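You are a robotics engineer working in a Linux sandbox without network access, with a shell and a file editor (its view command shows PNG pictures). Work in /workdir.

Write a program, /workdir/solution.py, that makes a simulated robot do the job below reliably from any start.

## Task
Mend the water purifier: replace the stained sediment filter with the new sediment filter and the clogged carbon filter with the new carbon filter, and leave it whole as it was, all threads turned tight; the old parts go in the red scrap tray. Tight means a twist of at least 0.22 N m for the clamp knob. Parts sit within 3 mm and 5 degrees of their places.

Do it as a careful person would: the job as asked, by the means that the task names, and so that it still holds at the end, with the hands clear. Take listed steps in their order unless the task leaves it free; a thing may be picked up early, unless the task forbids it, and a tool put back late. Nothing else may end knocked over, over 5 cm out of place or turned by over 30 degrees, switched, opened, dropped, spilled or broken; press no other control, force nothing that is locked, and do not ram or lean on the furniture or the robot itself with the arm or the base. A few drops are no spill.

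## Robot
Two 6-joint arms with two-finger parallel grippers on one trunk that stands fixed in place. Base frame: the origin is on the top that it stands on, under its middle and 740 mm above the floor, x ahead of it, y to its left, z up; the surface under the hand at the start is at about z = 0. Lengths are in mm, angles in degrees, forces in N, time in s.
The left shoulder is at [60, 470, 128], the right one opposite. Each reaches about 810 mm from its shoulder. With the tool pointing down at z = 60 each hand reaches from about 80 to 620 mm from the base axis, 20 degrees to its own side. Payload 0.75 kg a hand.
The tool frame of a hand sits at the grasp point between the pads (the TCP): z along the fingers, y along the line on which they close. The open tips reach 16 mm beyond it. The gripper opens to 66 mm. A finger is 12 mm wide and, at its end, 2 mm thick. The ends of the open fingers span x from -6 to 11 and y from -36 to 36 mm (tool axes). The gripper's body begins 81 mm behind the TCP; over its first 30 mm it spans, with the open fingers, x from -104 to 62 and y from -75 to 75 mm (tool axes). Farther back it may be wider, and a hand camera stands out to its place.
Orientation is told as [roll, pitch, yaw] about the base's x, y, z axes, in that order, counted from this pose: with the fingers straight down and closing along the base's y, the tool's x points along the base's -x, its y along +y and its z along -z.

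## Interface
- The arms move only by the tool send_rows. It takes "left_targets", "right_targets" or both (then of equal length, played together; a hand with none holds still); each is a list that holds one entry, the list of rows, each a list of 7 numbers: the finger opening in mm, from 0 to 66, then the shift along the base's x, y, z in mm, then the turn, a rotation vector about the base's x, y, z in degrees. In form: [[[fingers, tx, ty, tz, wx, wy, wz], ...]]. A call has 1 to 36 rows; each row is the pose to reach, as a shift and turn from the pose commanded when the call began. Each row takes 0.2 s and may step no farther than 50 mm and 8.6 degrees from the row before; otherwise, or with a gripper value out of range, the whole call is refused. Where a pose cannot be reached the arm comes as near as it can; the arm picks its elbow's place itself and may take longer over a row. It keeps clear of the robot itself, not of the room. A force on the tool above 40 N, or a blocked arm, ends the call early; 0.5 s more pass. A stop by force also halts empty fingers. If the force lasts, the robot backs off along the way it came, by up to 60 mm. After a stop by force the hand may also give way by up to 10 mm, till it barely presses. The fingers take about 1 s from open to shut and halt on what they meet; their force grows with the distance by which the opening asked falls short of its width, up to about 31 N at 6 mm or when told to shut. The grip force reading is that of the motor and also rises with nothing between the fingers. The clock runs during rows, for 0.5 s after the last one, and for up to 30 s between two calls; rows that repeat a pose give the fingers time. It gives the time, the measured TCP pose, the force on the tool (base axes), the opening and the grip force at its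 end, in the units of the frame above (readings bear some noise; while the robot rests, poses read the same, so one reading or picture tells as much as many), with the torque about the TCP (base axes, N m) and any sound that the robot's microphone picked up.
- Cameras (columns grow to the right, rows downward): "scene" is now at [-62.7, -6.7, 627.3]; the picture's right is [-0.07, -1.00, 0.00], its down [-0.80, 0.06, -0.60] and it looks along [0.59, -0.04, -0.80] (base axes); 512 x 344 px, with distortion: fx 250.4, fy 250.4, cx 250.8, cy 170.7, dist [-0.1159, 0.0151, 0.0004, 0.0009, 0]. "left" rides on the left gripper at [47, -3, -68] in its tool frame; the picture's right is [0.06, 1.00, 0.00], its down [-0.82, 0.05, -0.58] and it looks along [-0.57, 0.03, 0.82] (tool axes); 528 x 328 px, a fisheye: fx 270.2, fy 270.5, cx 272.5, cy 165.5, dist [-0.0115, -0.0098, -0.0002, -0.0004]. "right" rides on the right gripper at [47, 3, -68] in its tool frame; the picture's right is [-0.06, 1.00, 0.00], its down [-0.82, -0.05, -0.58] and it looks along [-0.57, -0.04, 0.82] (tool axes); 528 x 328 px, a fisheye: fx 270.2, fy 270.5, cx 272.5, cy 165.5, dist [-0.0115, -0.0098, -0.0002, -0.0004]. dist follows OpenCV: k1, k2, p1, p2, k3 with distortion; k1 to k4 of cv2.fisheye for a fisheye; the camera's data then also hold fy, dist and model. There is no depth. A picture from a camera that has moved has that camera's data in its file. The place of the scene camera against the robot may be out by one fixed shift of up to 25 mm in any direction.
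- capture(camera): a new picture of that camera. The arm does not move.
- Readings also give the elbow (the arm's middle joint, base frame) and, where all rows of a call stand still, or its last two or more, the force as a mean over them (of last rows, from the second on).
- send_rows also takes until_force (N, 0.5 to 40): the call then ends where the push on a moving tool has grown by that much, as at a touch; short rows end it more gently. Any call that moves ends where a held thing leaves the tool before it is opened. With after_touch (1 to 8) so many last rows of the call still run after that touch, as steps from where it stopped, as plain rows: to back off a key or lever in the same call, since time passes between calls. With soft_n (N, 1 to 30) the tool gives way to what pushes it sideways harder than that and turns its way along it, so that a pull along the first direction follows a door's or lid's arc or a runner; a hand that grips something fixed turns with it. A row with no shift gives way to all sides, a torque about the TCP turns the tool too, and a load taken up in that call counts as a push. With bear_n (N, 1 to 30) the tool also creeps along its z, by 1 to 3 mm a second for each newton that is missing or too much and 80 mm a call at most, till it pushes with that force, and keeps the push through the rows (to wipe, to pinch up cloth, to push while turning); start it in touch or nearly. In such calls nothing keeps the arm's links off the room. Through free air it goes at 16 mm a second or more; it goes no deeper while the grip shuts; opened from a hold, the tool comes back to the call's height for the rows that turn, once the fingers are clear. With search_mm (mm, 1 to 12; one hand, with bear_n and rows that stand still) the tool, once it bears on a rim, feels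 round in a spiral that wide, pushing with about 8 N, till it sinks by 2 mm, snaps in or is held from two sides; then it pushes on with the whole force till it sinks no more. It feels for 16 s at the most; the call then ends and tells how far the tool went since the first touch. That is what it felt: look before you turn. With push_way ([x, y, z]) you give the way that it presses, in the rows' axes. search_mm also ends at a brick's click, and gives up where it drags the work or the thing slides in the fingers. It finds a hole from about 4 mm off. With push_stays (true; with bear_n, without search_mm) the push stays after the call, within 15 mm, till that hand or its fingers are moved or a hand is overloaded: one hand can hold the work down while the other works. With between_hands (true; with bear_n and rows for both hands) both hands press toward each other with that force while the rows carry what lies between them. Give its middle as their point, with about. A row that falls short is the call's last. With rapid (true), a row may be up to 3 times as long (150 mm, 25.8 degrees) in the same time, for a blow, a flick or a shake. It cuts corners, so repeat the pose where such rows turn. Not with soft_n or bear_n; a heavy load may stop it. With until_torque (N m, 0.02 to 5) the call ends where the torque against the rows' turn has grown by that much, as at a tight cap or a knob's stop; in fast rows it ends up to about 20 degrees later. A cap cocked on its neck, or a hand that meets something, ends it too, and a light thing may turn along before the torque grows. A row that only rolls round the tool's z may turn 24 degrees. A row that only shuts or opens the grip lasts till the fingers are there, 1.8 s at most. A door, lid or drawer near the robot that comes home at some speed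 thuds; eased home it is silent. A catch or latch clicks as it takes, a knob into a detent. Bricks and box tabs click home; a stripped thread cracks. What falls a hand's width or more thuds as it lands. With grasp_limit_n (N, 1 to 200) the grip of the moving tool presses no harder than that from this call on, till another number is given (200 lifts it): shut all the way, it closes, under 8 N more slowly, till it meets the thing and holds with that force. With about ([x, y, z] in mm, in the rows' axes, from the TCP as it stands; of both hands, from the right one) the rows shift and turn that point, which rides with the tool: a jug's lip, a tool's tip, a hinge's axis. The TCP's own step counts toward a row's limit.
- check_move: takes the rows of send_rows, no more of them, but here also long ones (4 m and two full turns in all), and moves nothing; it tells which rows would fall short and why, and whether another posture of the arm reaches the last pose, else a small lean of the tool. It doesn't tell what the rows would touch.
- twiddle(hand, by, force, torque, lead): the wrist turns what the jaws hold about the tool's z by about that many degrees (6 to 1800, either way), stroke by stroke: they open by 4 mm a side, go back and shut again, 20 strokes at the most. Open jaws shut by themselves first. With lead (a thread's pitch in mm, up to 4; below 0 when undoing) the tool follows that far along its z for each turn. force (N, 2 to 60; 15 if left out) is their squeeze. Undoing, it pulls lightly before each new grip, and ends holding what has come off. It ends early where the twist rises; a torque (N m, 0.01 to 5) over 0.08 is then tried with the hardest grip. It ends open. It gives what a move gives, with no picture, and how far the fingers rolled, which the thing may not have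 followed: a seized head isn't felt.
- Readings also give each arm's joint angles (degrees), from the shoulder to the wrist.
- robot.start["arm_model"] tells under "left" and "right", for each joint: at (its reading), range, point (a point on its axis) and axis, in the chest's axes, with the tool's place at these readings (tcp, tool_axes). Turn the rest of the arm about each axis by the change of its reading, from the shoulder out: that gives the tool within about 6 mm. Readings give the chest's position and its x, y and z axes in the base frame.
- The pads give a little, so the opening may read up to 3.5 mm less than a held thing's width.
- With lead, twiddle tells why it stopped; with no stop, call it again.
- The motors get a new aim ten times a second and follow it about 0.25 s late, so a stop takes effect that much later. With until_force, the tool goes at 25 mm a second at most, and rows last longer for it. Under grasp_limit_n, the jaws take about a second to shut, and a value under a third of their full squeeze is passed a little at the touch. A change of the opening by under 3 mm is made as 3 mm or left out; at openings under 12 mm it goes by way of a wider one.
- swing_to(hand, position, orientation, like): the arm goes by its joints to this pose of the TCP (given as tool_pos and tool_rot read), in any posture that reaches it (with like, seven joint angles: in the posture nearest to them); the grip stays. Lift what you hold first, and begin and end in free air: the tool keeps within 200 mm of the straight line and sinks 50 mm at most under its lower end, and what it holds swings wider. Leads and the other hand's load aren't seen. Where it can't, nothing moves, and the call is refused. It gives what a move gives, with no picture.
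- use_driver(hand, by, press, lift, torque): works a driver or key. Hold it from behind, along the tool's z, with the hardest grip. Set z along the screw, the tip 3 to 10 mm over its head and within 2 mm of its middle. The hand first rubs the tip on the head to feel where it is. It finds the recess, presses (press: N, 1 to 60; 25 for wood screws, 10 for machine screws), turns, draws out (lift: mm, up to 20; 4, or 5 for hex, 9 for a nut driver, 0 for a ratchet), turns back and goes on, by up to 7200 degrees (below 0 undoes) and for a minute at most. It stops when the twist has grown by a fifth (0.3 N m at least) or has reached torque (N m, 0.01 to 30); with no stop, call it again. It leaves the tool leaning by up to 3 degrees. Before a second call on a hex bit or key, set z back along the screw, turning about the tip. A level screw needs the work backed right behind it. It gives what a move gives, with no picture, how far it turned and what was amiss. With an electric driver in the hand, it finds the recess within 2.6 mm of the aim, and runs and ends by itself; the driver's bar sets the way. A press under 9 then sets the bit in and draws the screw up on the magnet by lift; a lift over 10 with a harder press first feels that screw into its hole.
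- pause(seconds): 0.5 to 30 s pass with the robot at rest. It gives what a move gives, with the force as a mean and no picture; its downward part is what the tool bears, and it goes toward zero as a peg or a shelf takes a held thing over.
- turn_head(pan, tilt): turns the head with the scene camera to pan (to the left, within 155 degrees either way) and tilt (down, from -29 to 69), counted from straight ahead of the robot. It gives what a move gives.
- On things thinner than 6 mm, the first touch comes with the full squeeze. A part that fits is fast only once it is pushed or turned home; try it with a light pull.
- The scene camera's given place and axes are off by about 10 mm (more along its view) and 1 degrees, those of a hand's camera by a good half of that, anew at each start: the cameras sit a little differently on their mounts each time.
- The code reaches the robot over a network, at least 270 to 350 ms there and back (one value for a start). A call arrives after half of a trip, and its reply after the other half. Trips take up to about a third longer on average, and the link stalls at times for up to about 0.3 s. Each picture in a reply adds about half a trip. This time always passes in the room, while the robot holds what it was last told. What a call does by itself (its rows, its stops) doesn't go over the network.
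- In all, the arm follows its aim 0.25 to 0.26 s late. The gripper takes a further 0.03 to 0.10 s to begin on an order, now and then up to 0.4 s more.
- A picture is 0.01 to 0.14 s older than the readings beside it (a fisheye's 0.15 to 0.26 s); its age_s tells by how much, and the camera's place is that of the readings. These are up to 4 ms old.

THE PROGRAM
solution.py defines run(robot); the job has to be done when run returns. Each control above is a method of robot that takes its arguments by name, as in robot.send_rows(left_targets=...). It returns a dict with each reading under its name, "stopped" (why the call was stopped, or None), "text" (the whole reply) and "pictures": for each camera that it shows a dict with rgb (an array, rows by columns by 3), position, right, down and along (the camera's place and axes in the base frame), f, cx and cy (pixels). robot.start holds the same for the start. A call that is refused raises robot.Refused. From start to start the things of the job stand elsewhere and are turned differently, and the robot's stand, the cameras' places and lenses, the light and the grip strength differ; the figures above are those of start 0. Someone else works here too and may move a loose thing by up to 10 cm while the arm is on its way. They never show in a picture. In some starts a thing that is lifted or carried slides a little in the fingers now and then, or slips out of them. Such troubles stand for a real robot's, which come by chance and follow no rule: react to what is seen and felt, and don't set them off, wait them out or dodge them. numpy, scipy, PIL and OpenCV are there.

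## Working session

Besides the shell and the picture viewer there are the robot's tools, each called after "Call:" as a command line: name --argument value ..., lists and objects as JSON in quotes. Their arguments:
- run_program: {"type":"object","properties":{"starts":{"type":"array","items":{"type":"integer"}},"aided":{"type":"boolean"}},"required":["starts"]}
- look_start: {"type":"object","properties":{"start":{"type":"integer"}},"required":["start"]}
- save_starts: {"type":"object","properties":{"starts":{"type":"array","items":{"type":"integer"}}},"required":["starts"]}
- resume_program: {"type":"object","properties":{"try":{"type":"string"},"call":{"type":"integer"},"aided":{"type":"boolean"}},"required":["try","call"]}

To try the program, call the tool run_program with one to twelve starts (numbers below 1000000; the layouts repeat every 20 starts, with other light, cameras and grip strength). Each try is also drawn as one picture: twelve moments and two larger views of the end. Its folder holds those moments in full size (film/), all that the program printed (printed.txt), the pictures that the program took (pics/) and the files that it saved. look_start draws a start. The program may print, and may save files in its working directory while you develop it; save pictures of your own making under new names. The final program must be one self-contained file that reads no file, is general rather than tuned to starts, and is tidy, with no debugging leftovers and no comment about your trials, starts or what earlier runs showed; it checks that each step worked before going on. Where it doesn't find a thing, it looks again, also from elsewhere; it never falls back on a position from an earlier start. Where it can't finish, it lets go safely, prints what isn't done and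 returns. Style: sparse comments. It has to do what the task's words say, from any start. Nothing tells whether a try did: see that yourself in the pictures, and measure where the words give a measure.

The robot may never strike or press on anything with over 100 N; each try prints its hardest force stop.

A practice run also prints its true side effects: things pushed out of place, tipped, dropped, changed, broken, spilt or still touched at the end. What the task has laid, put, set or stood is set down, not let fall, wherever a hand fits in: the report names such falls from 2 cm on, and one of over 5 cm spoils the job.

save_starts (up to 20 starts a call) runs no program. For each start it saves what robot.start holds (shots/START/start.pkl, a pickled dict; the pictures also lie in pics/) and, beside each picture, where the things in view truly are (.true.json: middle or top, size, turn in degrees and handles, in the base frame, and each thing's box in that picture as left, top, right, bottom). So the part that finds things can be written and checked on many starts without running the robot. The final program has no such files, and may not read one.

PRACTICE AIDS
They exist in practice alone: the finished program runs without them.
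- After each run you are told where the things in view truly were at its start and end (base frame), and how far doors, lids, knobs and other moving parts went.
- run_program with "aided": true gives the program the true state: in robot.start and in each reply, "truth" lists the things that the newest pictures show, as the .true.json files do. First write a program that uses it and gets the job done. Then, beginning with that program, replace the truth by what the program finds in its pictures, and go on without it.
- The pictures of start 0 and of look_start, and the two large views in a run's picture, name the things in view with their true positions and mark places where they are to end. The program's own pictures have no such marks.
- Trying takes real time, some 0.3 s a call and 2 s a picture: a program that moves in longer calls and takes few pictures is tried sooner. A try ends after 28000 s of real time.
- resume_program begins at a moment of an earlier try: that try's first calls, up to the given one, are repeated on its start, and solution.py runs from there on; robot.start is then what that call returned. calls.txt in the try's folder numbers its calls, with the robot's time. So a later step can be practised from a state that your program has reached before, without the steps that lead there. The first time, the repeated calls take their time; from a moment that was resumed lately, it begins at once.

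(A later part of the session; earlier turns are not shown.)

```bash
cd /workdir; cat dev/p5_*.py dev/p6_a*.py
```

```text
# ---------------------------------------------------------------- the hands

LENS = np.array([47.0, 0, -68])
SIGHT = rot(-Y * 22) @ Z
SLACK = 12.0
AWKWARD = 60.0
MEETING = np.array([260.0, 0, 330])


class Trouble(Exception):
    pass


def jaws(opening):
    return np.array([(x, side * (opening / 2 + y), 16 - back) for back in range(0, 90, 14) for side in (1, -1)
                     for x in (-3 - 0.36 * back, 10 + 0.18 * back) for y in (0, min(3 + back / 2, 42))])


def hull(opening):
    """Points on the outside of the fingers, the gripper's body and the camera, in the tool frame."""
    body = itertools.product(np.linspace(-104, 62, 7), np.linspace(-75, 75, 7), [-81])
    return np.array([*jaws(opening), *body, *itertools.product((35, 66), (-20, 0, 20), [-60])])


class Hand:
    """One arm. Its pose is the reading, corrected by what its camera has shown of level things."""

    def __init__(self, robot, name, readings):
        self.robot, self.name, self.readings = robot, name, readings
        self.side = 1 if name == 'left' else -1
        self.opening = 66.0
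        self.held, self.grip, self.grasp = None, None, np.eye(4)
        self.skew = np.eye(3)
        self.rise = 0.0
        self.aim = DOWN if norm(rotvec(DOWN @ self.reading[:3, :3].T)) < 3 else self.reading[:3, :3]
        self.mount = inv(Picture(robot.start['pictures'][name]).pose) @ self.reading

    def read(self, key):
        return np.asarray(self.readings[f'{self.name}_{key}'], float)

    def call(self, control, **arguments):
        reply = getattr(self.robot, control)(**arguments)
        self.readings.update(reply)
        return reply

    @property
    def reading(self):
        return pose(self.read('tool_pos'), Rotation.from_euler('xyz', self.read('tool_rot'), degrees=True).as_matrix() @ DOWN)

    @property
    def width(self):
        return float(self.read('gripper_width'))

    @property
    def spin(self):
        """The wrist's roll about the tool's z."""
        return -self.side * self.read('joint angles')[6]

    @property
    def outside(self):
        """Points on the hand and its load, in the tool frame."""
        load = [shape.corners() * [share, share, 1] for shape in self.held.own.shapes for share in (1, 0.6, 0.2)]
        return np.vstack([hull(self.width), apply(self.grasp, np.vstack(load))])

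    def about_wrist(self, T, skew, rise):
        wrist = T[:3, 3] - T[:3, 2] * WRIST_TO_TCP
        swing = rot(Z * bearing(self.name, wrist))
        R = swing @ skew @ swing.T @ T[:3, :3]
        return pose(wrist + R[:, 2] * WRIST_TO_TCP + Z * rise, R)

    @property
    def pose(self):
        return self.about_wrist(self.reading, self.skew, self.rise)

    def level(self, seen, height):
        """Correct the pose by a level thing at a known height, seen at this pose in the tool frame."""
        T = self.reading
        swing = rot(Z * bearing(self.name, T[:3, 3] - T[:3, 2] * WRIST_TO_TCP))
        self.skew = swing.T @ align((T @ seen)[:3, 2], Z) @ swing
        self.rise += height - (self.pose @ seen)[2, 3]

    def send(self, path, **options):
        """Play tool poses as rows. The command keeps the lead that it now has over the reading."""
        now = self.reading
        swing = rot(Z * bearing(self.name, now[:3, 3]))
        lead = swing.T @ self.aim @ now[:3, :3].T @ swing
        rows = []
        for T in path:
            T = self.about_wrist(T, self.skew.T, -self.rise)
            swing = rot(Z * bearing(self.name, T[:3, 3]))
            aim = swing @ lead @ swing.T @ T[:3, :3]
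            turn = rotvec(aim @ self.aim.T)
            if rows and norm(turn) > 1 and norm(turn - rows[-1][4:]) > 180:
                turn = turn - 360 * unit(turn)
            rows.append([self.opening, *(T[:3, 3] - now[:3, 3]), *turn])
        reply = self.call('send_rows', **{f'{self.name}_targets': [np.round(rows, 3).tolist()]}, **options)
        now = self.reading
        if 'now the measured' in (reply['stopped'] or ''):
            aim = now[:3, :3]
        elif reply['stopped'] or norm(rotvec(aim @ now[:3, :3].T)) > 4:
            aim = swing @ lead @ swing.T @ now[:3, :3]
        self.aim = aim
        if self.held and ('left the tool' in (reply['stopped'] or '') or self.width < max(self.grip.width - 12, 2.5)):
            thing, self.held = self.held, None
            thing.pose, thing.astray = self.pose @ self.grasp, True
            raise Trouble(f'the {thing.name} slipped out of the fingers')
        return reply

    def roll(self, target, by, climb=0.0, rate=20.0, **options):
        """Turn about the tool's own axis, starting from the pose target."""
        n = int(np.ceil(abs(by) / rate))
        shares = [*(np.arange(1, n + 1) / n), 1.0]
        return self.send([shifted(target, Z * climb * s) @ pose(R=rot(Z * by * s)) for s in shares], **options)

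    def way(self, stations, step):
        """Rows through these poses, slower at both ends."""
        legs = list(zip([self.pose, *stations], stations))
        turn = lambda A, B: 5 * max(norm(difference(between(self.name, A, B, s), between(self.name, A, B, s + 0.2))[3:]) for s in (0, 0.8))
        marks = np.cumsum([0] + [max(norm(B[:3, 3] - A[:3, 3]) / step, turn(A, B) / 7, 0.01) for A, B in legs])
        n = int(np.ceil(1.3 * marks[-1]))
        shares = np.arange(1, n + 1) / n
        places = np.interp(shares - 0.3 * np.sin(2 * np.pi * shares) / (2 * np.pi), marks / marks[-1], range(len(marks)))
        return [between(self.name, *legs[int(at)], at % 1) for at in np.minimum(places, len(legs) - 1e-6)]

    def shaken(self, path, sizes):
        """The path with each joint shaken a little, which frees it from its friction."""
        shakes = np.outer(sizes * (-1) ** np.arange(len(path)), [1, 1, -1, 1, -1, 1])
        angles = [joints(self.name, T) for T in path]
        return [T @ inv(tool_at(self.name, q)) @ tool_at(self.name, q + shake) for T, q, shake in zip(path, angles, shakes)]

    def go(self, target, step=25.0, shake=False, via=()):
        path = self.way([*via, target], step) + (self.shaken([target] * 12, np.linspace(0.9, 0.1, 12)) if shake else []) + [target]
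        while path:
            if self.send(path[:36])['stopped']:
                raise Trouble(f'the {self.name} hand met something')
            path = self.way(path[36:37], step) + path[37:] if path[36:] else []

    def settle(self, target, within, tries, step=25.0):
        for _ in range(tries):
            off = target[:3, 3] - self.pose[:3, 3]
            if norm(off * [1, 1, 0.25]) < within and norm(difference(self.pose, target)[3:]) < within:
                break
            self.go(shifted(target, -Z * np.clip(0.25 * off[2], -2, 2)), step, shake=True)

    def fingers(self, opening):
        self.opening = float(opening)
        return self.send([self.pose] * 3)

    def release(self):
        grip, self.held, self.grip = self.grip, None, None
        self.fingers(grip.opening)
        self.go(self.pose @ pose(-Z * (grip.over + 25)), 8)

    def reachable(self, T):
        """The pose, drawn back toward the shoulder as far as the arm's span asks."""
        back = -(rot(Z * bearing(self.name, T[:3, 3])) @ X)
        for _ in range(60):
            if slack(self.name, T) > SLACK / 2:
                break
            T = shifted(T, 5 * back)
        return T

    def travel(self, target, height):
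        """Up to a safe height, across, and down to the target."""
        start = self.pose
        for T in (shifted(T, Z * max(height - T[2, 3], 0)) for T in (start, target)):
            if min(norm(difference(T, end)) for end in (start, target)) > 8:
                self.go(self.reachable(T), 32)
        self.go(target, 32 if target[2, 3] > height - 8 else 20)

    def tilt_for(self, point, yaw):
        """The least tilt with which the pads reach a point."""
        for tilt in range(50):
            if slack(self.name, holding(point, yaw, tilt)) > SLACK:
                return tilt
        return 90

    def viewpoint(self, point, distance):
        for tilt in range(0 if norm((point - SHOULDER[self.name])[:2]) > 190 else -24, 60, 2):
            R = pointing(bearing(self.name, point), tilt)
            T = pose(point - R @ (LENS + distance * SIGHT), R)
            if slack(self.name, T) > SLACK:
                break
        return T

    def picture(self):
        picture = Picture(self.robot.capture(camera=self.name)['pictures'][self.name])
        hide_fingers(picture, self.mount, self.width)
        return picture

    def calibrate(self):
        picture = Picture(self.robot.capture(camera=self.name)['pictures'][self.name])
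        self.mount, share = find_fingers(picture, inv(picture.pose) @ self.reading, self.width)
        return share

    def measure(self, picture, thing, guess, radius, lift, turn):
        model, camera = thing.model, self.mount @ inv(self.pose)
        if not thing.astray:
            return locate(picture, model, camera, guess, radius, lift, turn, 4 if model.period and not self.held else 1.5)
        middle = apply(guess, model.middle)
        facing = turned(align(Z, inv(camera)[:3, 3] - middle), middle)
        return locate(picture, model, camera @ facing, inv(facing) @ guess, radius, lift, turn, 8)

    def look(self, thing, radius=12, lift=6, turn=4, picture=None):
        """Measure a thing near its last place. Tells whether it is there."""
        picture = picture or self.picture()
        if self.held:
            hide_shapes(picture, self.held.own.shapes, self.mount @ self.grasp)
        T, share, tint = self.measure(picture, thing, thing.pose, radius, lift, turn)
        seen = inv(self.mount) @ T
        found = share > (0.5 if tint > 0.45 else 0.68) and (thing.astray or lean_of(self.pose @ seen) < 8)
        if found and thing.astray:
            thing.pose = self.pose @ seen
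        elif found:
            self.adopt(thing, seen)
        return found

    def adopt(self, thing, seen):
        """Note where a standing thing is, given its pose in the tool frame."""
        self.level(seen, thing.pose[2, 3])
        T = self.pose @ seen
        thing.pose = upright(*T[:3, 3], yaw_of(T))
        thing.views[self.name] = thing.pose, self.skew, self.rise

    def recall(self, thing):
        """Take up again what this hand last measured at a thing."""
        if self.name in thing.views:
            thing.pose, self.skew, self.rise = thing.views[self.name]

    def inspect(self, picture=None):
        """Measure how the held thing sits in the fingers. Tells whether it could be seen."""
        picture = picture or self.picture()
        model = self.held.own
        guesses = [self.mount @ pose(PAD + Z * slid) @ pose(R=rot(Y * swing)) @ pose(-PAD) @ self.grasp
                   for slid in (0, 5) for swing in (0, -4, 4)]
        spread = [5, 5, 8, 6, 6, 6 if model.period else 0.01]
        T, share, count = max((refine(picture, model.edges, guess, guess, spread) for guess in guesses), key=lambda fit: fit[1])
        if share > 0.45:
            self.grasp = inv(self.mount) @ T
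        return share > 0.45



# ---------------------------------------------------------------- stray things

Lead = collections.namedtuple('Lead', 'pose credit support')


class Search:
    """Leads on how a stray thing lies. A lead's credit sums all pictures; its support is that of the best close one."""

    def __init__(self, table, thing):
        self.table, self.thing, self.model = table, thing, thing.model
        self.views, self.leads = [], []

    def bare(self, picture, camera, floor):
        """The picture without the tints of known solids that rise over a floor."""
        rest = copy.copy(picture)
        for other in self.table.standing:
            hide_shapes(rest, [shape for shape in other.model.shapes if shape.solid and shape.z1 > floor + 10], camera @ other.pose)
        return picture.altered(tints=np.where(rest.clear, picture.tints, UNKNOWN))

    def buried(self, T):
        """The share of the thing that would lie inside the table or another solid."""
        points = apply(T, np.vstack([points for _, points in self.model.spots]))
        ground = np.max([top * (gap == 0) for gap, top in self.table.gaps(points, solid=True)], 0)
        return np.mean(points[:, 2] < ground - 12)

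    def weigh(self, view, T, radius):
        camera, low, high = view
        picture = high if apply(T, self.model.corners)[:, 2].min() > 90 else low
        if radius:
            T = sweep(coarse(picture, self.model, camera @ T), self.model, camera, T, radius, 0, 0, 1)[0][1]
        T, credit = appraise(picture, self.model, camera @ T)
        return inv(camera) @ T, credit

    def guesses(self, view, place, radius, lift):
        """Rough poses that suit a view: on the table round a place, and on the purifier."""
        camera, low, high = view
        model, seat = self.model, (self.table.purifier.pose @ self.table.seats[self.thing])[:3, 3]
        grounds = [(low, place * [1, 1, 0], radius, lift, self.thing.leans)]
        if norm((seat - place)[:2]) < radius + 60:
            grounds.append((high if seat[2] > 90 else low, seat, 90, 20, (0, 15) if model.period else self.thing.leans))
        for picture, foot, radius, lift, leans in grounds:
            for T in (model.stance(foot, lean) for lean in leans):
                small = coarse(suited(picture, model, camera @ T), model, camera @ T)
                yield from (guess for _, guess in sweep(small, model, camera, T, radius, lift, 180, 3))

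    def add(self, picture, camera, place, radius, lift):
        view = camera, self.bare(picture, camera, 0), self.bare(picture, camera, 200 if self.model.period else 125)
        for i, lead in enumerate(self.leads):
            T, credit = self.weigh(view, lead.pose, 25)
            self.leads[i] = Lead(T if credit > lead.support else lead.pose, lead.credit + credit, max(credit, lead.support))
        fits = [self.weigh(view, T, 0) for T in self.guesses(view, place, radius, lift)]
        for T, credit in sorted(fits, key=lambda fit: self.buried(fit[0]) - fit[1])[:6]:
            earlier = sum(self.weigh(other, T, 25)[1] for other in self.views)
            self.leads.append(Lead(T, credit + earlier - self.buried(T), max(credit, 0) if self.views else 0))
        self.views.append(view)
        self.leads.sort(key=lambda lead: -lead.credit)
```

```bash
cd /workdir; cat dev/p6_job.py
```

```text
# ---------------------------------------------------------------- the table

class Table:
    """What stands where, and how the hands move things about."""

    def __init__(self, robot):
        self.robot = robot
        readings = dict(robot.start)
        self.hands = {name: Hand(robot, name, readings) for name in SHOULDER}
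        self.purifier = Thing('purifier', CLOSED_BODY)
        self.standing, self.reserved, self.seats = [self.purifier], [], {}
        self.scene_shift, self.gaze, self.before = np.zeros(3), (0, 0), None

    # ------------------------------------------------------------ finding things

    def scene(self):
        picture = Picture(self.robot.capture(camera='scene')['pictures']['scene'])
        picture.pose = shifted(picture.pose, self.scene_shift)
        return picture

    def face(self, pan, tilt):
        if norm(np.subtract(self.gaze, (pan, tilt))) > 0.1:
            self.robot.turn_head(pan=float(pan), tilt=float(tilt))
            self.gaze = pan, tilt

    def spot(self, picture, thing, radius, lift=0):
        """Search the scene camera's picture for a thing. Gives its pose, or None."""
        T, share, tint = locate(picture, thing.model, inv(picture.pose), thing.pose, radius, lift, 180, 1)
        if share < 0.45 or tint < 0.4:
            return None
        T, eye = picture.pose @ T, picture.pose[:3, 3]
        top = apply(T, Z * thing.model.height)
        level = eye + (top - eye) * (thing.pose[2, 3] + thing.model.height - eye[2]) / (top[2] - eye[2])
        turn = wrap(yaw_of(T) - yaw_of(thing.pose), thing.model.period or 1)
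        thing.pose = upright(*level[:2], thing.pose[2, 3], yaw_of(thing.pose) + turn)
        thing.views = {}
        return T

    def find(self, thing, radius=130):
        """Look for a thing with the scene camera, from several directions if need be."""
        self.clear()
        pan = np.clip(heading(thing.pose[:2, 3] + [60, 0]), -70, 70)
        for turn, reach in ((None, radius), ((pan, 62), radius), ((pan / 2, 50), 480), ((35, 62), 480), ((-35, 62), 480)):
            if turn:
                self.face(*turn)
            if self.spot(self.scene(), thing, reach) is not None:
                return
        thing.astray = thing in self.seats
        raise Trouble(f'the {thing.name} is not to be seen')

    def view(self, hand, point, distance):
        """Bring a hand's camera over a point; farther off, if something is in the way."""
        self.clear(hand)
        while self.room(apply(hand.viewpoint(point, distance), hull(66))) < self.leeway:
            distance += 15
        hand.opening = 66
        hand.travel(hand.viewpoint(point, distance), self.headroom(hand))

    def sight(self, hand, thing):
        """Go and look at a thing from some way off; find it anew if it is not there."""
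        hand.recall(self.purifier if thing.astray else thing)
        for distance in (190, 230, 160):
            self.view(hand, thing.summit, distance + 0.8 * thing.own.radius * thing.astray)
            if hand.look(thing, 55, 15, 8):
                return
            if not thing.astray:
                self.find(thing)
        thing.astray = thing in self.seats
        raise Trouble(f'the {hand.name} hand cannot make out the {thing.name}')

    def nearest(self, point):
        return min(self.hands.values(), key=lambda hand: norm(point - SHOULDER[hand.name]))

    def overview(self):
        self.clear()
        self.face(0, 62)
        return self.scene()

    def search(self, thing):
        """Find a stray thing, however it lies. Look where the scene has changed, where it was lost and behind the purifier."""
        search, lost, purifier = Search(self, thing), thing.summit, self.purifier.pose[:3, 3]
        picture = self.overview()
        search.add(picture.changes(self.before), inv(picture.pose), lost, 380, 0)
        lost[2] = max(top * (gap < 1) for gap, top in self.gaps(lost)) + 30
        behind = purifier + 125 * unit((purifier - picture.pose[:3, 3]) * [1, 1, 0])
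        visited = []
        for _ in range(6):
            first, *others = (thing.own.summit(lead.pose) for lead in search.leads)
            points = [first] if search.leads[0].credit > 0.7 else [first, lost, behind, *others[:3]]
            points = [point for point in points if all(norm(point - other) > 55 for other in visited)]
            if not points:
                break
            visited.append(points[0])
            hand = self.nearest(points[0])
            hand.recall(self.purifier)
            self.view(hand, points[0], 180 + thing.own.radius)
            search.add(hand.picture(), hand.mount @ inv(hand.pose), points[0], 80, 22)
        leads = [lead for lead in search.leads if lead.support > 0 and lead.credit > 0.1]
        if not leads:
            raise Trouble(f'the {thing.name} is not to be found')
        thing.pose = leads[0].pose

    # ------------------------------------------------------------ room

    @property
    def leeway(self):
        """How far to keep off the known things; a stray one may lie on them."""
        return 75 if any(thing.astray for thing in self.seats) else 25

    def headroom(self, hand):
        """The TCP's height at which the hand and its load pass over everything."""
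        return (hand.grasp[2, 3] if hand.held else 16) + self.purifier.model.height + self.leeway

    def clear(self, but=None):
        for hand in self.hands.values():
            rest = np.array([250, hand.side * 400, 300])
            if hand is not but and norm(hand.pose[:3, 3] - rest) > 40:
                R = rot(-Z * bearing(hand.name, hand.pose[:3, 3])) @ hand.pose[:3, :3] if hand.held else DOWN
                hand.travel(pose(rest, rot(Z * bearing(hand.name, rest)) @ R), self.headroom(hand))

    def gaps(self, points, but=None, solid=False):
        """For each solid on the table, the points' level distances from it and the height of its top."""
        for thing in self.standing:
            shapes = [(thing.pose, shape) for shape in thing.own.shapes if thing is not but]
            shapes += [(thing.pose @ at, shape) for part, at in thing.parts.items() if part is not but for shape in part.own.shapes]
            for T, shape in shapes:
                if shape.solid or not solid:
                    yield np.maximum(shape.gap(apply(inv(T), points)), 0), T[2, 3] + shape.z1

    def room(self, points, but=None):
        return np.min([np.hypot(gap, np.maximum(points[..., 2] - top, 0)).min(-1) for gap, top in self.gaps(points, but)], 0)

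    def costs(self, hand, thing, tools):
        """How awkward it is to hold a thing in each of these tool poses. Over AWKWARD it cannot be done."""
        outside = hull(thing.top.opening)
        points = outside @ tools[:, :3, :3].transpose(0, 2, 1) + tools[:, None, :3, 3]
        room = np.min([self.room(points, thing), *(shape.gap(points).min(1) for shape in ROBOT)], 0)
        angles = np.array([joints(hand.name, T) for T in tools])
        spin = np.abs([spin_of(hand.name, T) for T in tools])
        lean = np.degrees(np.arccos(np.clip(-tools[:, 2, 2], -1, 1)))
        faults = [5 * (3 - room), 3 * (np.minimum(0.15 * norm(outside - PAD, axis=1), 12) - points[..., 2]).max(1),
                  np.maximum(JOINT_RANGE[0] - angles, angles - JOINT_RANGE[1]).max(1), lean - 55, (spin - 75) / 20,
                  [SLACK - slack(hand.name, shifted(T, Z * 30)) for T in tools]]
        return np.maximum(20 - room, 0) + 0.08 * spin + 0.4 * lean + 3 * np.maximum(faults, 0).sum(0)

    def hold_costs(self, hand, thing, place, grip=None):
        tools = place @ (grip or thing.top).holds
        return self.costs(hand, thing, tools.reshape(-1, 4, 4)).reshape(tools.shape[:2])

    def turn_costs(self, thing):
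        """A round thing may be set down turned by any of TURNS; a square one by quarters, but rather not."""
        return np.where(YAWS % 90, np.inf, 6 * (YAWS > 0)) if thing.own.period else 0 * YAWS

    def choose(self, hand, thing, goal):
        """The best way to take a thing, as (cost, grip, tool pose in its frame): from below, or so as to suit a goal."""
        grip = thing.under if goal is None else thing.top
        costs = self.hold_costs(hand, thing, self.pose_of(thing), grip)
        if goal is not None:
            there = self.hold_costs(hand, thing, goal)
            there = np.min([np.roll(there, -i, 0) + cost for i, cost in enumerate(self.turn_costs(thing))], 0)
            costs = 0.85 * np.maximum(costs, there) + 0.15 * np.minimum(costs, there)
        return costs.min(), grip, grip.holds[np.unravel_index(costs.argmin(), costs.shape)]

    def facing(self, hand, place):
        """The turn with which the held thing is best brought to a place."""
        return TURNS[np.argmin(self.costs(hand, hand.held, place @ TURNS @ inv(hand.grasp)) + self.turn_costs(hand.held))]

    def best_hand(self, thing, place):
        return min(self.hands.values(), key=lambda hand: self.hold_costs(hand, thing, place).min())

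    def free_places(self, thing, hands):
        """Places on the table near the robot and in reach of these hands, and their merits; the roomiest first."""
        ways = circle(1, 0, 36)[:, :2]
        outlines = [apply(other.pose, other.own.corners) for other in self.standing + self.reserved if other is not thing]
        outlines += [shape.corners() for shape in ROBOT]
        bounds = [(outline[:, :2] @ ways.T).max(0) for outline in outlines]
        places = np.array([(x, y) for x in range(20, 360, 10) for y in range(-400, 401, 10)], float)
        reach = np.array([norm(places - SHOULDER[hand.name][:2], axis=1) for hand in hands])
        strain = np.interp(reach, [120, 240, 560, 610, 900], [120, 0, 0, 12, 600]).sum(0) + 0.03 * places[:, 0]
        if len(set(hands)) > 1:
            strain += np.maximum(150 - norm(places, axis=1), 0)
        spans = [(apply(turn, thing.own.shapes[0].corners())[:, :2] @ ways.T).min(0) for turn in TURNS]
        room = np.array([np.min([(places @ ways.T + span - bound).max(1) for bound in bounds], 0) for span in spans])
        merits = np.minimum(room, (45 if thing.own.period else 60) + room / 10) - strain - 1000 * (room < 10)
        if room.max() < 10:
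            raise Trouble(f'there is no room to put the {thing.name} down')
        ranks = np.unique(np.geomspace(1, 6000, 900).astype(int))
        turns, spots = np.unravel_index(np.argsort(-merits, None)[ranks], merits.shape)
        return np.array([upright(*places[i], 0, YAWS[k]) for k, i in zip(turns, spots)]), merits[turns, spots]

    def carry(self, hand, target):
        """Take the load to a tool pose, low over the table but clear of all that stands on it."""
        start, outside = hand.pose, hand.outside
        shares = np.linspace(0, 1, 31)
        straight = np.array([between(hand.name, start, target, s) for s in shares])
        aside = unit(np.cross(Z, (target - start)[:3, 3]))
        routes = []
        for bulge in range(-180, 181, 30):
            way = straight.copy()
            way[:, :3, 3] = (way[:, :3, 3] + np.outer(np.sin(np.pi * shares), aside * bulge)) * [1, 1, 0]
            points = outside @ way[:, :3, :3].transpose(0, 2, 1) + way[:, None, :3, 3]
            ground = np.max([top * (gap < 20) for gap, top in self.gaps(points)], 0)
            floor = (ground + 20 - points[..., 2]).max(1)
            floor[[0, -1]] = np.maximum(floor[[0, -1]], [start[2, 3], target[2, 3]])
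            run = np.cumsum([0, *norm(np.diff(way[:, :3, 3], axis=0), axis=1)])
            way[:, 2, 3] = (floor - 1.3 * np.abs(run[:, None] - run)).max(1)
            trespass = np.maximum(35 - np.min([shape.gap(points).min(1) for shape in ROBOT], 0), 0)
            trespass += np.maximum(way[:, 0, 3] - max(start[0, 3], target[0, 3]) - 15, 0) + np.maximum(-way[:, 0, 3], 0)
            trespass += [max(SLACK / 2 - slack(hand.name, T), 0) / 4 for T in way]
            routes.append((run[-1] * (100 + (way[:, 2, 3] + points[..., 2].min(1)).mean()) / 100 + 2 * trespass.sum(), way))
        way = min(routes, key=lambda route: route[0])[1]
        hand.go(target, 30, via=[hand.reachable(T) for T in way])

    # ------------------------------------------------------------ taking and putting

    def host(self, thing):
        return next((other for other in self.standing if thing in other.parts), thing)

    def pose_of(self, thing):
        host = self.host(thing)
        return host.pose @ host.parts.get(thing, np.eye(4))

    def close_in(self, hand, thing, grip, hold):
        """Bring the open fingers round a thing, measuring on the way."""
        target = lambda: self.pose_of(thing) @ hold
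        hand.grip, hand.opening = grip, grip.opening
        first = target() @ pose(-Z * (grip.over + 28))
        hand.go(first, 20, via=[hand.reachable(shifted(first, Z * np.clip(hand.pose[2, 3] - first[2, 3], 0, 60)))])
        for _ in range(4):
            if not hand.look(self.host(thing), 18, 8, 5):
                raise Trouble(f'the {thing.name} is not where it was seen')
            if grip.width < 15:  # a wall leaves the fingers room enough, and cannot be measured from nearer
                return hand.settle(target(), 2, 2, step=10)
            above = target() @ pose(-Z * (grip.over + 15))
            if norm(difference(above, hand.pose)[:2]) < 2.5:
                break
            hand.settle(above, 1.5, 2)
        for _ in range(4):
            hand.settle(target(), 1.1, 3, step=8)
            if not hand.look(self.host(thing), 6, 4, 2):
                raise Trouble(f'the {thing.name} is not where it was seen')
            if norm((target() - hand.pose)[:2, 3]) < 2.4 and abs((target() - hand.pose)[2, 3]) < 4.4:
                return
        raise Trouble(f'the {hand.name} hand does not get to the {thing.name}')

    def seize(self, hand, thing, hold):
        hand.fingers(0)
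        if abs(hand.width - hand.grip.width) > 4.5:
            raise Trouble(f'the fingers did not close on the {thing.name}')
        thing.pose = self.pose_of(thing)
        grasp = inv(hand.pose) @ thing.pose
        hand.held, hand.grasp = thing, shifted(grasp, -Y * apply(grasp @ hold, PAD)[1])
        self.forget(thing)

    def forget(self, thing):
        self.host(thing).parts.pop(thing, None)
        self.standing = [other for other in self.standing if other is not thing]
        thing.views = {}

    def lift(self, hand, by):
        hand.go(shifted(hand.pose, Z * by), 7)

    def set_down(self, hand, place):
        thing = hand.held
        self.carry(hand, shifted(place, Z * 30) @ inv(hand.grasp))
        hand.inspect()
        hand.go(shifted(place, Z * 16) @ inv(hand.grasp), 8)
        before, left = np.inf, self.bear(hand, place, 11)
        while before - left > 1.5 and left > -15:
            before, left = left, self.bear(hand, place, 6)
        if left > 15:
            raise Trouble(f'the {thing.name} does not come down')
        T = hand.pose @ hand.grasp
        hand.rise += place[2, 3] - T[2, 3]
        thing.pose, thing.astray = upright(*T[:2, 3], place[2, 3], yaw_of(T)), hand.grip is thing.under
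        self.standing.append(thing)
        hand.release()
        hand.look(thing)

    def park(self, hand, *others):
        """Set the load down on a free place, where the other hands can reach it too."""
        places, merits = self.free_places(hand.held, [hand, *others])
        places = places @ hand.held.own.stance(np.zeros(3), 180 if hand.grip is hand.held.under else 0)
        self.set_down(hand, places[np.argmax(merits - self.costs(hand, hand.held, places @ inv(hand.grasp)))])

    def pick(self, hand, thing, goal):
        """Take a thing up in a way that suits the place where it is to go."""
        self.sight(hand, self.host(thing))
        cost, grip, hold = self.choose(hand, thing, goal)
        if cost > AWKWARD:
            raise Trouble(f'the {hand.name} hand has no way to take the {thing.name}')
        self.close_in(hand, thing, grip, hold)
        self.seize(hand, thing, hold)
        self.extract(hand)

    def extract(self, hand):
        """Lift the load clear of where it stands; a filter is also drawn out from among the others."""
        foot = (hand.pose @ hand.grasp - self.purifier.pose)[:3, 3]
        inside = norm(foot[:2]) < 70
        self.lift(hand, hand.held.depth if inside else 24)
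        if inside and foot[2] < 70:
            hand.go(shifted(hand.pose, foot * [0.8, 0.8, 0]), 15)

    def put_aside(self, hand, thing, *others):
        self.pick(hand, thing, self.free_places(thing, [hand, *others])[0][0])
        self.park(hand, *others)

    def fetch(self, hand, thing, goal):
        """Get a thing into a hand that is to bring it to the goal. If it stands badly for that, it is moved first."""
        other = self.best_hand(thing, self.pose_of(thing))
        apart = max(self.hold_costs(other, thing, self.pose_of(thing)).min(), self.hold_costs(hand, thing, goal).min())
        if self.choose(hand, thing, goal)[0] > min(apart + (14 if thing.own.period else 6), AWKWARD):
            self.put_aside(other, thing, hand)
        self.pick(hand, thing, goal)

    def bear(self, hand, seat, rows, force=3, stir=0.0, twist=0.0, **options):
        """Let the load sink onto what is under it, stirring and twisting it if asked. Gives its height over the seat."""
        start = hand.pose
        middle = (start @ hand.grasp)[:3, 3]
        path = []
        for i in range(rows):
            size = np.sin(np.pi * (i + 1) / rows)
            aside = rot(Z * 55 * i) @ X * stir * size
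            path.append(shifted(turned(rot(Z * twist * size * np.sin(0.6 * i)), middle) @ start, aside))
        hand.send(path, bear_n=force, push_way=[0, 0, -1], **options)
        return (hand.pose @ hand.grasp)[2, 3] - seat[2, 3]

    def sink(self, hand, seat, rim):
        """Ease the load down into its seat. If it misses the way in, it stops rim above it. Tells whether it went home."""
        left = (hand.pose @ hand.grasp)[2, 3] - seat[2, 3]
        left, searched = self.bear(hand, seat, min(int(left / 2.2) + 3, 30)), False
        for _ in range(5):
            if left < min(rim / 2, 4):
                return True
            before, left = left, self.bear(hand, seat, 20, 5, 2.5, 4 if left < 12 and hand.held.own.period else 0)
            if before - left < 1.5 and left > min(rim / 2, 4):
                if searched or left < rim - 4:
                    return False
                left, searched = self.bear(hand, seat, 3, 4, search_mm=6), True
                hand.send([hand.pose] * 6, soft_n=2)
        return False


    # ------------------------------------------------------------ mishaps

    def hand_over(self, giver):
        """Pass a thing that is held from below to the other hand, which takes it by its top. Gives that hand."""
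        thing, taker = giver.held, self.hands[OTHER[giver.name]]
        level = pose(R=align(-Z, -giver.side * Y) @ DOWN)
        level = pose(R=align((level @ giver.grasp)[:3, 2], level[:3, 2], 0.5)) @ level
        self.carry(giver, shifted(level, MEETING - apply(level @ giver.grasp, thing.own.middle)))
        thing.pose = giver.pose @ giver.grasp
        target = holding(apply(thing.pose, Z * thing.contact), heading(-thing.pose[:3, 2]), 66)
        hold = inv(thing.pose) @ target
        taker.recall(self.purifier)
        taker.go(target @ pose(-Z * 110))
        if not any(taker.look(thing, radius, 25, 15) for radius in (18, 55)):
            raise Trouble(f'the {taker.name} hand cannot make out the {thing.name}')
        self.close_in(taker, thing, thing.top, hold)
        self.seize(taker, thing, hold)
        giver.release()
        self.clear(taker)
        return taker

    def rescue(self, thing):
        """Find a stray thing and stand it on a free place. One without an underside to grip may stand on either end."""
        self.forget(thing)
        self.search(thing)
        ends = [thing.pose] + [thing.pose @ pose(Z * thing.own.height) @ FLIP] * (not thing.under)
        options = []
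        for hand, thing.pose in itertools.product(self.hands.values(), ends):
            for goal in [self.free_places(thing, [hand])[0][0]] + [None] * bool(thing.under):
                options.append((self.choose(hand, thing, goal)[0], hand, thing.pose, goal))
        _, hand, thing.pose, goal = min(options, key=lambda option: option[0])
        self.pick(hand, thing, goal)
        self.park(self.hand_over(hand) if goal is None else hand)

    def free_hands(self):
        """Draw the empty hands back, and put down what the others hold."""
        for hand in sorted(self.hands.values(), key=lambda hand: bool(hand.held)):
            if hand.held:
                self.extract(hand)
                self.park(hand)
            elif hand.grip:
                hand.release()
            self.clear(self.hands[OTHER[hand.name]])
```

```bash
cd /workdir; cat dev/p7_*.py
```

```text
# ---------------------------------------------------------------- the job

class Job(Table):
    def __init__(self, robot):
        super().__init__(robot)
        self.cover = Thing('cover', COVER, 68, 34, 62, (0, 90, 115, 140, 164, 180), under_grip((70.5, 0, 24), 7, 60, 44))
        self.knob = Thing('clamp knob', KNOB, 9, 34, 30, (0, 90, 180), under_grip((0, 0, 13), 34, 13, 24))
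        self.head = Thing('filter head', HEAD, 22, 40, 66, (0, 166, 180), under_grip((38, 38, 4), 55, 10, 24))
        self.old = {'sediment': Thing('stained sediment filter', filter_model('brown'), 78, 44, 32),
                    'carbon': Thing('clogged carbon filter', filter_model('dark'), 78, 44, 32)}
        self.new = {'sediment': Thing('new sediment filter', filter_model('white'), 78, 44, 32),
                    'carbon': Thing('new carbon filter', filter_model('blue'), 78, 44, 32)}
        self.scrap = Thing('scrap tray', tray_model('red', 30))
        self.spares = Thing('spares tray', tray_model('purple', 13))
        self.seats = {self.head: pose(HEAD_SEAT), self.knob: pose(KNOB_SEAT), self.cover: pose(COVER_SEAT)}
        self.purifier.parts = dict(self.seats)
        self.seats.update({filters[kind]: pose(SOCKETS[kind]) for filters in (self.old, self.new) for kind in filters})
        self.standing += [self.scrap, self.spares, *self.new.values()]
        self.surveyed = self.oriented = self.tight = False

    def survey(self):
        """Find everything. What a hand's camera shows of the purifier corrects the scene camera's place."""
        purifier = self.purifier
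        self.clear()
        for hand in self.hands.values():
            hand.calibrate()
        self.find(purifier, 480)
        self.near, self.far = sorted(self.hands.values(), key=lambda hand: norm(purifier.pose[:3, 3] - SHOULDER[hand.name]))
        self.sight(self.near, purifier)
        self.clear()
        seen = self.spot(self.scene(), copy.copy(purifier), 70, 40)
        if seen is None or norm((purifier.pose - seen)[:3, 3] + self.scene_shift) > 55:
            raise Trouble('the cameras disagree about the purifier')
        self.scene_shift += (purifier.pose - seen)[:3, 3]
        for thing in (self.scrap, self.spares):
            self.find(thing, 480)
        for thing in self.new.values():
            thing.pose = shifted(self.spares.pose, Z * 4)
            self.find(thing)
        self.before = self.overview()
        self.head.pose = self.free_places(self.head, [self.near])[0][0]
        self.reserved, self.surveyed = [self.head], True

    def remove_cover(self):
        self.put_aside(self.far, self.cover)

    def at_knob(self, hand, spin):
        """The tool pose round the knob, finger tips just over the head, with the wrist rolled by spin."""
        point = apply(self.purifier.pose, (KNOB_SEAT + self.purifier.parts[self.knob][:3, 3]) / 2 + Z * self.knob.contact)
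        yaw = bearing(hand.name, point)
        return pose(point, pointing(yaw, hand.tilt_for(point, yaw))) @ pose(-Z * PAD[2], rot(Z * spin))

    def knob_height(self, hand):
        """Measure the knob's lift off its seat, against the head."""
        picture, seat = hand.picture(), self.purifier.parts[self.knob]
        if not any(hand.look(self.purifier, *search, picture) for search in ((6, 4, 2), (18, 8, 12))):
            raise Trouble('the clamp knob cannot be made out')
        camera = hand.mount @ inv(hand.pose)
        guesses = [camera @ self.purifier.pose @ seat @ pose(Z * dz) for dz in (0, -2.5, 2.5)]
        T = max((refine(picture, KNOB.edges, G, G, [1, 1, 5, 0.1, 0.1, 0.01]) for G in guesses), key=lambda fit: fit[1])[0]
        return (inv(camera @ self.purifier.pose) @ T)[2, 3] - KNOB_SEAT[2]

    def take_knob(self, hand, spin):
        """Roll the open hand to spin and shut it on the knob. Gives the knob's lift off its seat."""
        hand.roll(hand.pose, spin - hand.spin)
        for _ in range(6):
            height = self.knob_height(hand)
            if (np.abs(difference(self.at_knob(hand, spin), hand.pose)[:3]) > [1.8, 1.8, 4.8]).any():
                hand.settle(self.at_knob(hand, spin), 1.1, 3, step=6)
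                continue
            hand.fingers(0)
            if abs(hand.width - self.knob.top.width) < 3:
                return height
            hand.fingers(52)
            hand.go(shifted(hand.pose, Z * 4))
        raise Trouble('the fingers do not close on the clamp knob')

    def reach_knob(self, hand):
        self.sight(hand, self.purifier)
        point = apply(self.pose_of(self.knob), Z * self.knob.contact)
        yaw = bearing(hand.name, point)
        self.close_in(hand, self.knob, self.knob.top, inv(self.pose_of(self.knob)) @ holding(point, yaw, hand.tilt_for(point, yaw)))

    def unscrew(self):
        hand, parts = self.near, self.purifier.parts
        self.reach_knob(hand)
        for _ in range(14):
            expected = parts[self.knob][2, 3] - KNOB_SEAT[2]
            height = (self.take_knob(hand, SWEEP / 2) + expected) / 2 + PITCH * SWEEP / 360
            hand.roll(hand.pose, -SWEEP, PITCH * SWEEP / 360)
            parts[self.knob] = pose(KNOB_SEAT + Z * min(height, THREAD))
            if height > THREAD - 0.5 and self.comes_off(hand):
                hand.roll(hand.pose, SWEEP / 2)
                self.park(hand)
                return
            hand.fingers(52)
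        raise Trouble('the clamp knob does not come off')

    def comes_off(self, hand):
        """Pull lightly at the knob, and lift it off if it follows."""
        start, grasp = hand.pose, inv(hand.pose) @ self.pose_of(self.knob)
        seat = self.purifier.parts.pop(self.knob)
        hand.held, hand.grasp = self.knob, grasp
        hand.send([start] * 11, bear_n=2, push_way=[0, 0, 1])
        picture = hand.picture()
        hand.inspect(picture)
        hand.look(self.purifier, 8, 14, 4, picture)
        gap = (hand.pose @ hand.grasp)[2, 3] - KNOB_SEAT[2]
        if gap > THREAD + 4:
            self.lift(hand, max(34 - gap, 1))
            return True
        hand.go(start, 3)
        hand.held, self.purifier.parts[self.knob] = None, seat
        return False

    def remove_head(self):
        self.reserved = []
        self.put_aside(self.near, self.head)

    def orient(self):
        """Tell by the filters' colours which way round the open purifier stands."""
        hand, purifier = self.near, self.purifier
        purifier.own, purifier.parts = OPEN_BODY, {old: self.seats[old] for old in self.old.values()}
        hand.recall(purifier)
        hand.travel(hand.viewpoint(apply(purifier.pose, Z * 126), 200), self.headroom(hand))
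        picture, camera = hand.picture(), hand.mount @ inv(hand.pose)
        turns = [pose(R=rot(Z * yaw)) for yaw in (0, 90, 180, 270)]
        fits = [locate(picture, purifier.model, camera, purifier.pose @ turn, 20, 8, 5, 4) for turn in turns]
        turn = turns[np.argmax([fit.share + fit.tint for fit in fits])]
        purifier.pose, purifier.views = purifier.pose @ turn, {}
        for part in (self.head, self.cover):
            self.seats[part] = inv(turn) @ self.seats[part]
        if not hand.look(purifier, 20, 8, 5, picture):
            raise Trouble('the open purifier cannot be made out')
        self.oriented = True

    def scrap_place(self, hand):
        """A corner of the scrap tray: the farthest one, or the one opposite what is already in it."""
        corners = [self.scrap.pose @ pose((x, y, 4)) for x in (-28, 28) for y in (-28, 28)]
        shunned = [self.pose_of(part)[:3, 3] for part in self.scrap.parts] or [SHOULDER[hand.name]]
        return max(corners, key=lambda corner: min(norm(corner[:3, 3] - at) for at in shunned))

    def discard(self, old):
        hand = self.best_hand(old, self.scrap.pose @ pose(Z * 4))
        self.fetch(hand, old, self.scrap_place(hand))
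        hand.recall(self.scrap)
        for _ in range(3):
            place = self.scrap.pose @ pose(Z * 59)
            place = shifted(place, -(rot(Z * bearing(hand.name, place[:3, 3])) @ X) * 65)
            self.carry(hand, place @ self.facing(hand, place) @ inv(hand.grasp))
            if hand.look(self.scrap, 55, 0, 8):
                place = self.scrap_place(hand)
                self.set_down(hand, place @ self.facing(hand, place))
                self.standing.remove(old)
                self.scrap.parts[old] = inv(self.scrap.pose) @ old.pose
                return
            self.find(self.scrap)
        raise Trouble('the scrap tray cannot be made out')

    def toward(self, hand, seat):
        """A function that gives the tool pose which holds the load some way off its seat."""
        hand.recall(self.purifier)
        turn = self.facing(hand, self.purifier.pose @ seat)
        return lambda by: self.purifier.pose @ shifted(seat, by) @ turn @ inv(hand.grasp)

    def line_up(self, hand, at, height):
        """Hold the load at a height over its seat, measuring both."""
        for _ in range(4):
            hand.settle(at(Z * height), 0.8, 2, step=12)
            picture = hand.picture()
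            hand.inspect(picture)
            if not hand.look(self.purifier, 8, 5, 3, picture):
                raise Trouble('the purifier cannot be made out')
            if norm((at(Z * height) - hand.pose)[:2, 3]) < 1.2:
                break

    def insert(self, new):
        purifier, seat = self.purifier, self.seats[new]
        hand = self.best_hand(new, purifier.pose @ seat)
        self.fetch(hand, new, purifier.pose @ seat)
        at = self.toward(hand, seat)
        self.carry(hand, at(seat[:3, 3] * [0.8, 0.8, 0] + Z * 34))
        if not hand.look(purifier, 25, 10, 6):
            raise Trouble('the purifier is not where it was seen')
        for _ in range(3):
            self.line_up(hand, at, 24)
            if self.sink(hand, purifier.pose @ seat, 12):
                purifier.parts[new] = seat
                hand.release()
                hand.look(purifier)
                return
        raise Trouble(f'the {new.name} does not go into its socket')

    def behold(self):
        """Measure the purifier by the scene camera. Gives the camera's direction and the purifier's pose in its frame."""
        self.clear()
        self.face(heading(self.purifier.pose[:2, 3] + [60, 0]), 55)
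        picture = self.scene()
        seen = self.spot(picture, copy.copy(self.purifier), 40, 15)
        if seen is None:
            raise Trouble('the purifier is not where it was seen')
        return self.gaze, inv(picture.pose) @ seen

    def trace(self, view, part, guess, spread, hand=None):
        """Fit the head or the cover to the scene camera's picture. The poses are in the purifier's frame."""
        gaze, camera = view
        self.face(*gaze)
        picture = self.scene()
        if hand:
            hide_hull(picture, apply(camera @ guess @ inv(hand.grasp), jaws(hand.width)))
        guess, edges = camera @ guess, (COVER_OUTLINE if part is self.cover else part.own).edges
        fits = [refine(picture, edges, T, guess, spread, (4, 3, 2, 2)) for _, T in slide(picture, edges, guess, 14, 4)]
        T, share, _ = max(fits, key=lambda fit: fit[1])
        if share < 0.45:
            raise Trouble(f'the {part.name} cannot be made out over the purifier')
        return inv(camera) @ T

    def guide(self, hand, view):
        """Place the purifier under a load that hides it from the hand's camera."""
        guess = inv(self.purifier.pose) @ hand.pose @ hand.grasp
        seen = self.trace(view, hand.held, guess, [12, 12, 0.8 if hand.held is self.cover else 0.1, 0.01, 0.01, 4], hand)
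        hand.adopt(self.purifier, hand.grasp @ inv(seen))

    def work_in(self, hand, at, rim):
        """Lower the load past the rim of its seat, circling and twisting a little so that it finds the way in."""
        heights = np.interp(range(36), [0, 11], [(hand.pose - at(Z * 0))[2, 3], rim - 10])
        sizes = np.sin(np.interp(range(36), [6, 35], [0, np.pi]))
        path = [at(Z * height + rot(Z * 40 * i) @ X * 4.5 * size) @ hand.grasp @ pose(R=rot(Z * 3 * size * np.sin(1.1 * i))) @ inv(hand.grasp)
                for i, (height, size) in enumerate(zip(heights, sizes))]
        hand.send(hand.shaken(path, np.interp(range(36), [29, 34], [0.7, 0])))

    def fit(self, hand, part, heights, rim):
        """Bring the head or the cover down onto the purifier, guided by the scene camera."""
        purifier, seat = self.purifier, self.seats[part]
        view = self.behold()
        self.fetch(hand, part, shifted(purifier.pose @ seat, Z * 52))
        hand.inspect()
        at = self.toward(hand, seat)
        self.carry(hand, at(Z * 68))
        for _ in range(4):
            hand.inspect()
            self.guide(hand, view)
            for height in heights:
                for _ in range(3):
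                    hand.settle(at(Z * height), 0.8, 2, step=8)
                    self.guide(hand, view)
                    off = difference(at(Z * height) @ hand.grasp, hand.pose @ hand.grasp)
                    if norm(off[:2]) < 1.8 and norm(off[3:]) < 1.5:
                        break
            self.work_in(hand, at, rim)
            if self.sink(hand, purifier.pose @ seat, rim) if part is self.head else self.bear(hand, purifier.pose @ seat, 5) < 2.8:
                part.pose, part.astray = purifier.pose @ seat, True
                hand.release()
                self.clear()
                play = 0.3 if part is self.head else 8
                off = difference(seat, self.trace(view, part, seat, [play, play, 4, 3, 3, 4]))
                if (np.abs(off) > [3.5, 3.5, 4, 2.5, 2.5, 4]).any():
                    raise Trouble(f'the {part.name} sits askew')
                purifier.parts[part], part.astray = seat, False
                return
            hand.go(at(Z * 60), 7)
        raise Trouble(f'the {part.name} does not go on')

    def fit_head(self):
        self.fit(self.near, self.head, [52], 40)
        self.purifier.own, self.purifier.parts = CLOSED_BODY, {self.head: self.purifier.parts[self.head]}

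    def fit_cover(self):
        self.fit(self.far, self.cover, [52, 20], 7)

    def fit_knob(self):
        hand, purifier, seat = self.near, self.purifier, pose(KNOB_SEAT + Z * THREAD)
        self.fetch(hand, self.knob, purifier.pose @ seat)
        hand.inspect()
        at = self.toward(hand, seat)
        self.carry(hand, at(Z * 30))
        if not hand.look(purifier, 25, 10, 6):
            raise Trouble('the purifier is not where it was seen')
        self.line_up(hand, at, 15)
        if not self.sink(hand, purifier.pose @ seat, 6.5):
            raise Trouble('the clamp knob does not go onto its rod')
        hand.held, purifier.parts[self.knob] = None, seat
        hand.fingers(52)

    def tighten(self):
        """Screw the knob down, then turn it on in small steps until its twist is well past tight."""
        hand, parts = self.near, self.purifier.parts
        if norm((hand.pose - self.at_knob(hand, 0))[:3, 3]) > 15:
            self.reach_knob(hand)
        twist = lambda: -hand.read('torque') @ hand.pose[:3, 2]
        running = [0.1]
        for _ in range(14):
            height = (self.take_knob(hand, -SWEEP / 2) + parts[self.knob][2, 3] - KNOB_SEAT[2]) / 2
            stopped = hand.roll(hand.pose, SWEEP, rate=20 if height > 2 else 12, bear_n=2, push_way=[0, 0, -1], until_torque=0.15)['stopped']
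            height -= PITCH * (SWEEP / 2 + hand.spin) / 360
            parts[self.knob] = pose(KNOB_SEAT + Z * max(height, 0))
            if not stopped:
                running.append(twist())
            while stopped and height < 2 and hand.spin < SWEEP / 2:
                if twist() > np.median(running) + TWIST:
                    self.tight = True
                    break
                hand.roll(hand.pose, 7)
            hand.fingers(52)
            if self.tight:
                self.lift(hand, 40)
                hand.roll(hand.pose, -hand.spin)
                hand.grip = None
                return
        raise Trouble('the clamp knob does not get tight')

    def steps(self):
        """The steps in their order: what each is to achieve, how it is done, and whether that is so now."""
        fitted = lambda part: part in self.purifier.parts
        aside = lambda part: part in self.standing
        yield 'find the parts', self.survey, lambda: self.surveyed
        yield 'take the cover off', self.remove_cover, lambda: aside(self.cover)
        yield 'unscrew the clamp knob', self.unscrew, lambda: aside(self.knob)
        yield 'take the filter head off', self.remove_head, lambda: aside(self.head)
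        yield 'find the old filters', self.orient, lambda: self.oriented
        for old, new in zip(self.old.values(), self.new.values()):
            yield f'scrap the {old.name}', functools.partial(self.discard, old), lambda old=old: old in self.scrap.parts
            yield f'fit the {new.name}', functools.partial(self.insert, new), functools.partial(fitted, new)
        yield 'put the filter head back', self.fit_head, lambda: fitted(self.head)
        yield 'put the clamp knob back', self.fit_knob, lambda: fitted(self.knob)
        yield 'tighten the clamp knob', self.tighten, lambda: self.tight
        yield 'put the cover back', self.fit_cover, lambda: fitted(self.cover)

    def recover(self):
        """After a mishap: free the hands, stand up what has fallen, and measure the purifier anew."""
        self.free_hands()
        for thing in self.seats:
            if thing.astray:
                self.rescue(thing)
        if self.head in self.standing and not self.oriented:
            self.purifier.own, self.purifier.parts = STRIPPED_BODY, {}
        if self.surveyed:
            self.sight(self.near, self.purifier)

    def attempt(self, what, step, done=lambda: False, mend=lambda: None):
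        """Try a step a few times, mending what went wrong in between. Tells whether it worked."""
        for number in range(5):
            try:
                if number:
                    mend()
                if not done():
                    step()
                return True
            except (Trouble, self.robot.Refused) as trouble:
                print(f'Trying to {what}: {trouble}.')
        return False

    def work(self):
        steps = list(self.steps())
        while steps and self.attempt(*steps[0], self.recover):
            steps.pop(0)
        self.attempt('free the hands', self.free_hands)
        print('Not done: ' + '; '.join(what for what, *_ in steps) + '.' if steps else 'The purifier is mended.')


def run(robot):
    Job(robot).work()
```

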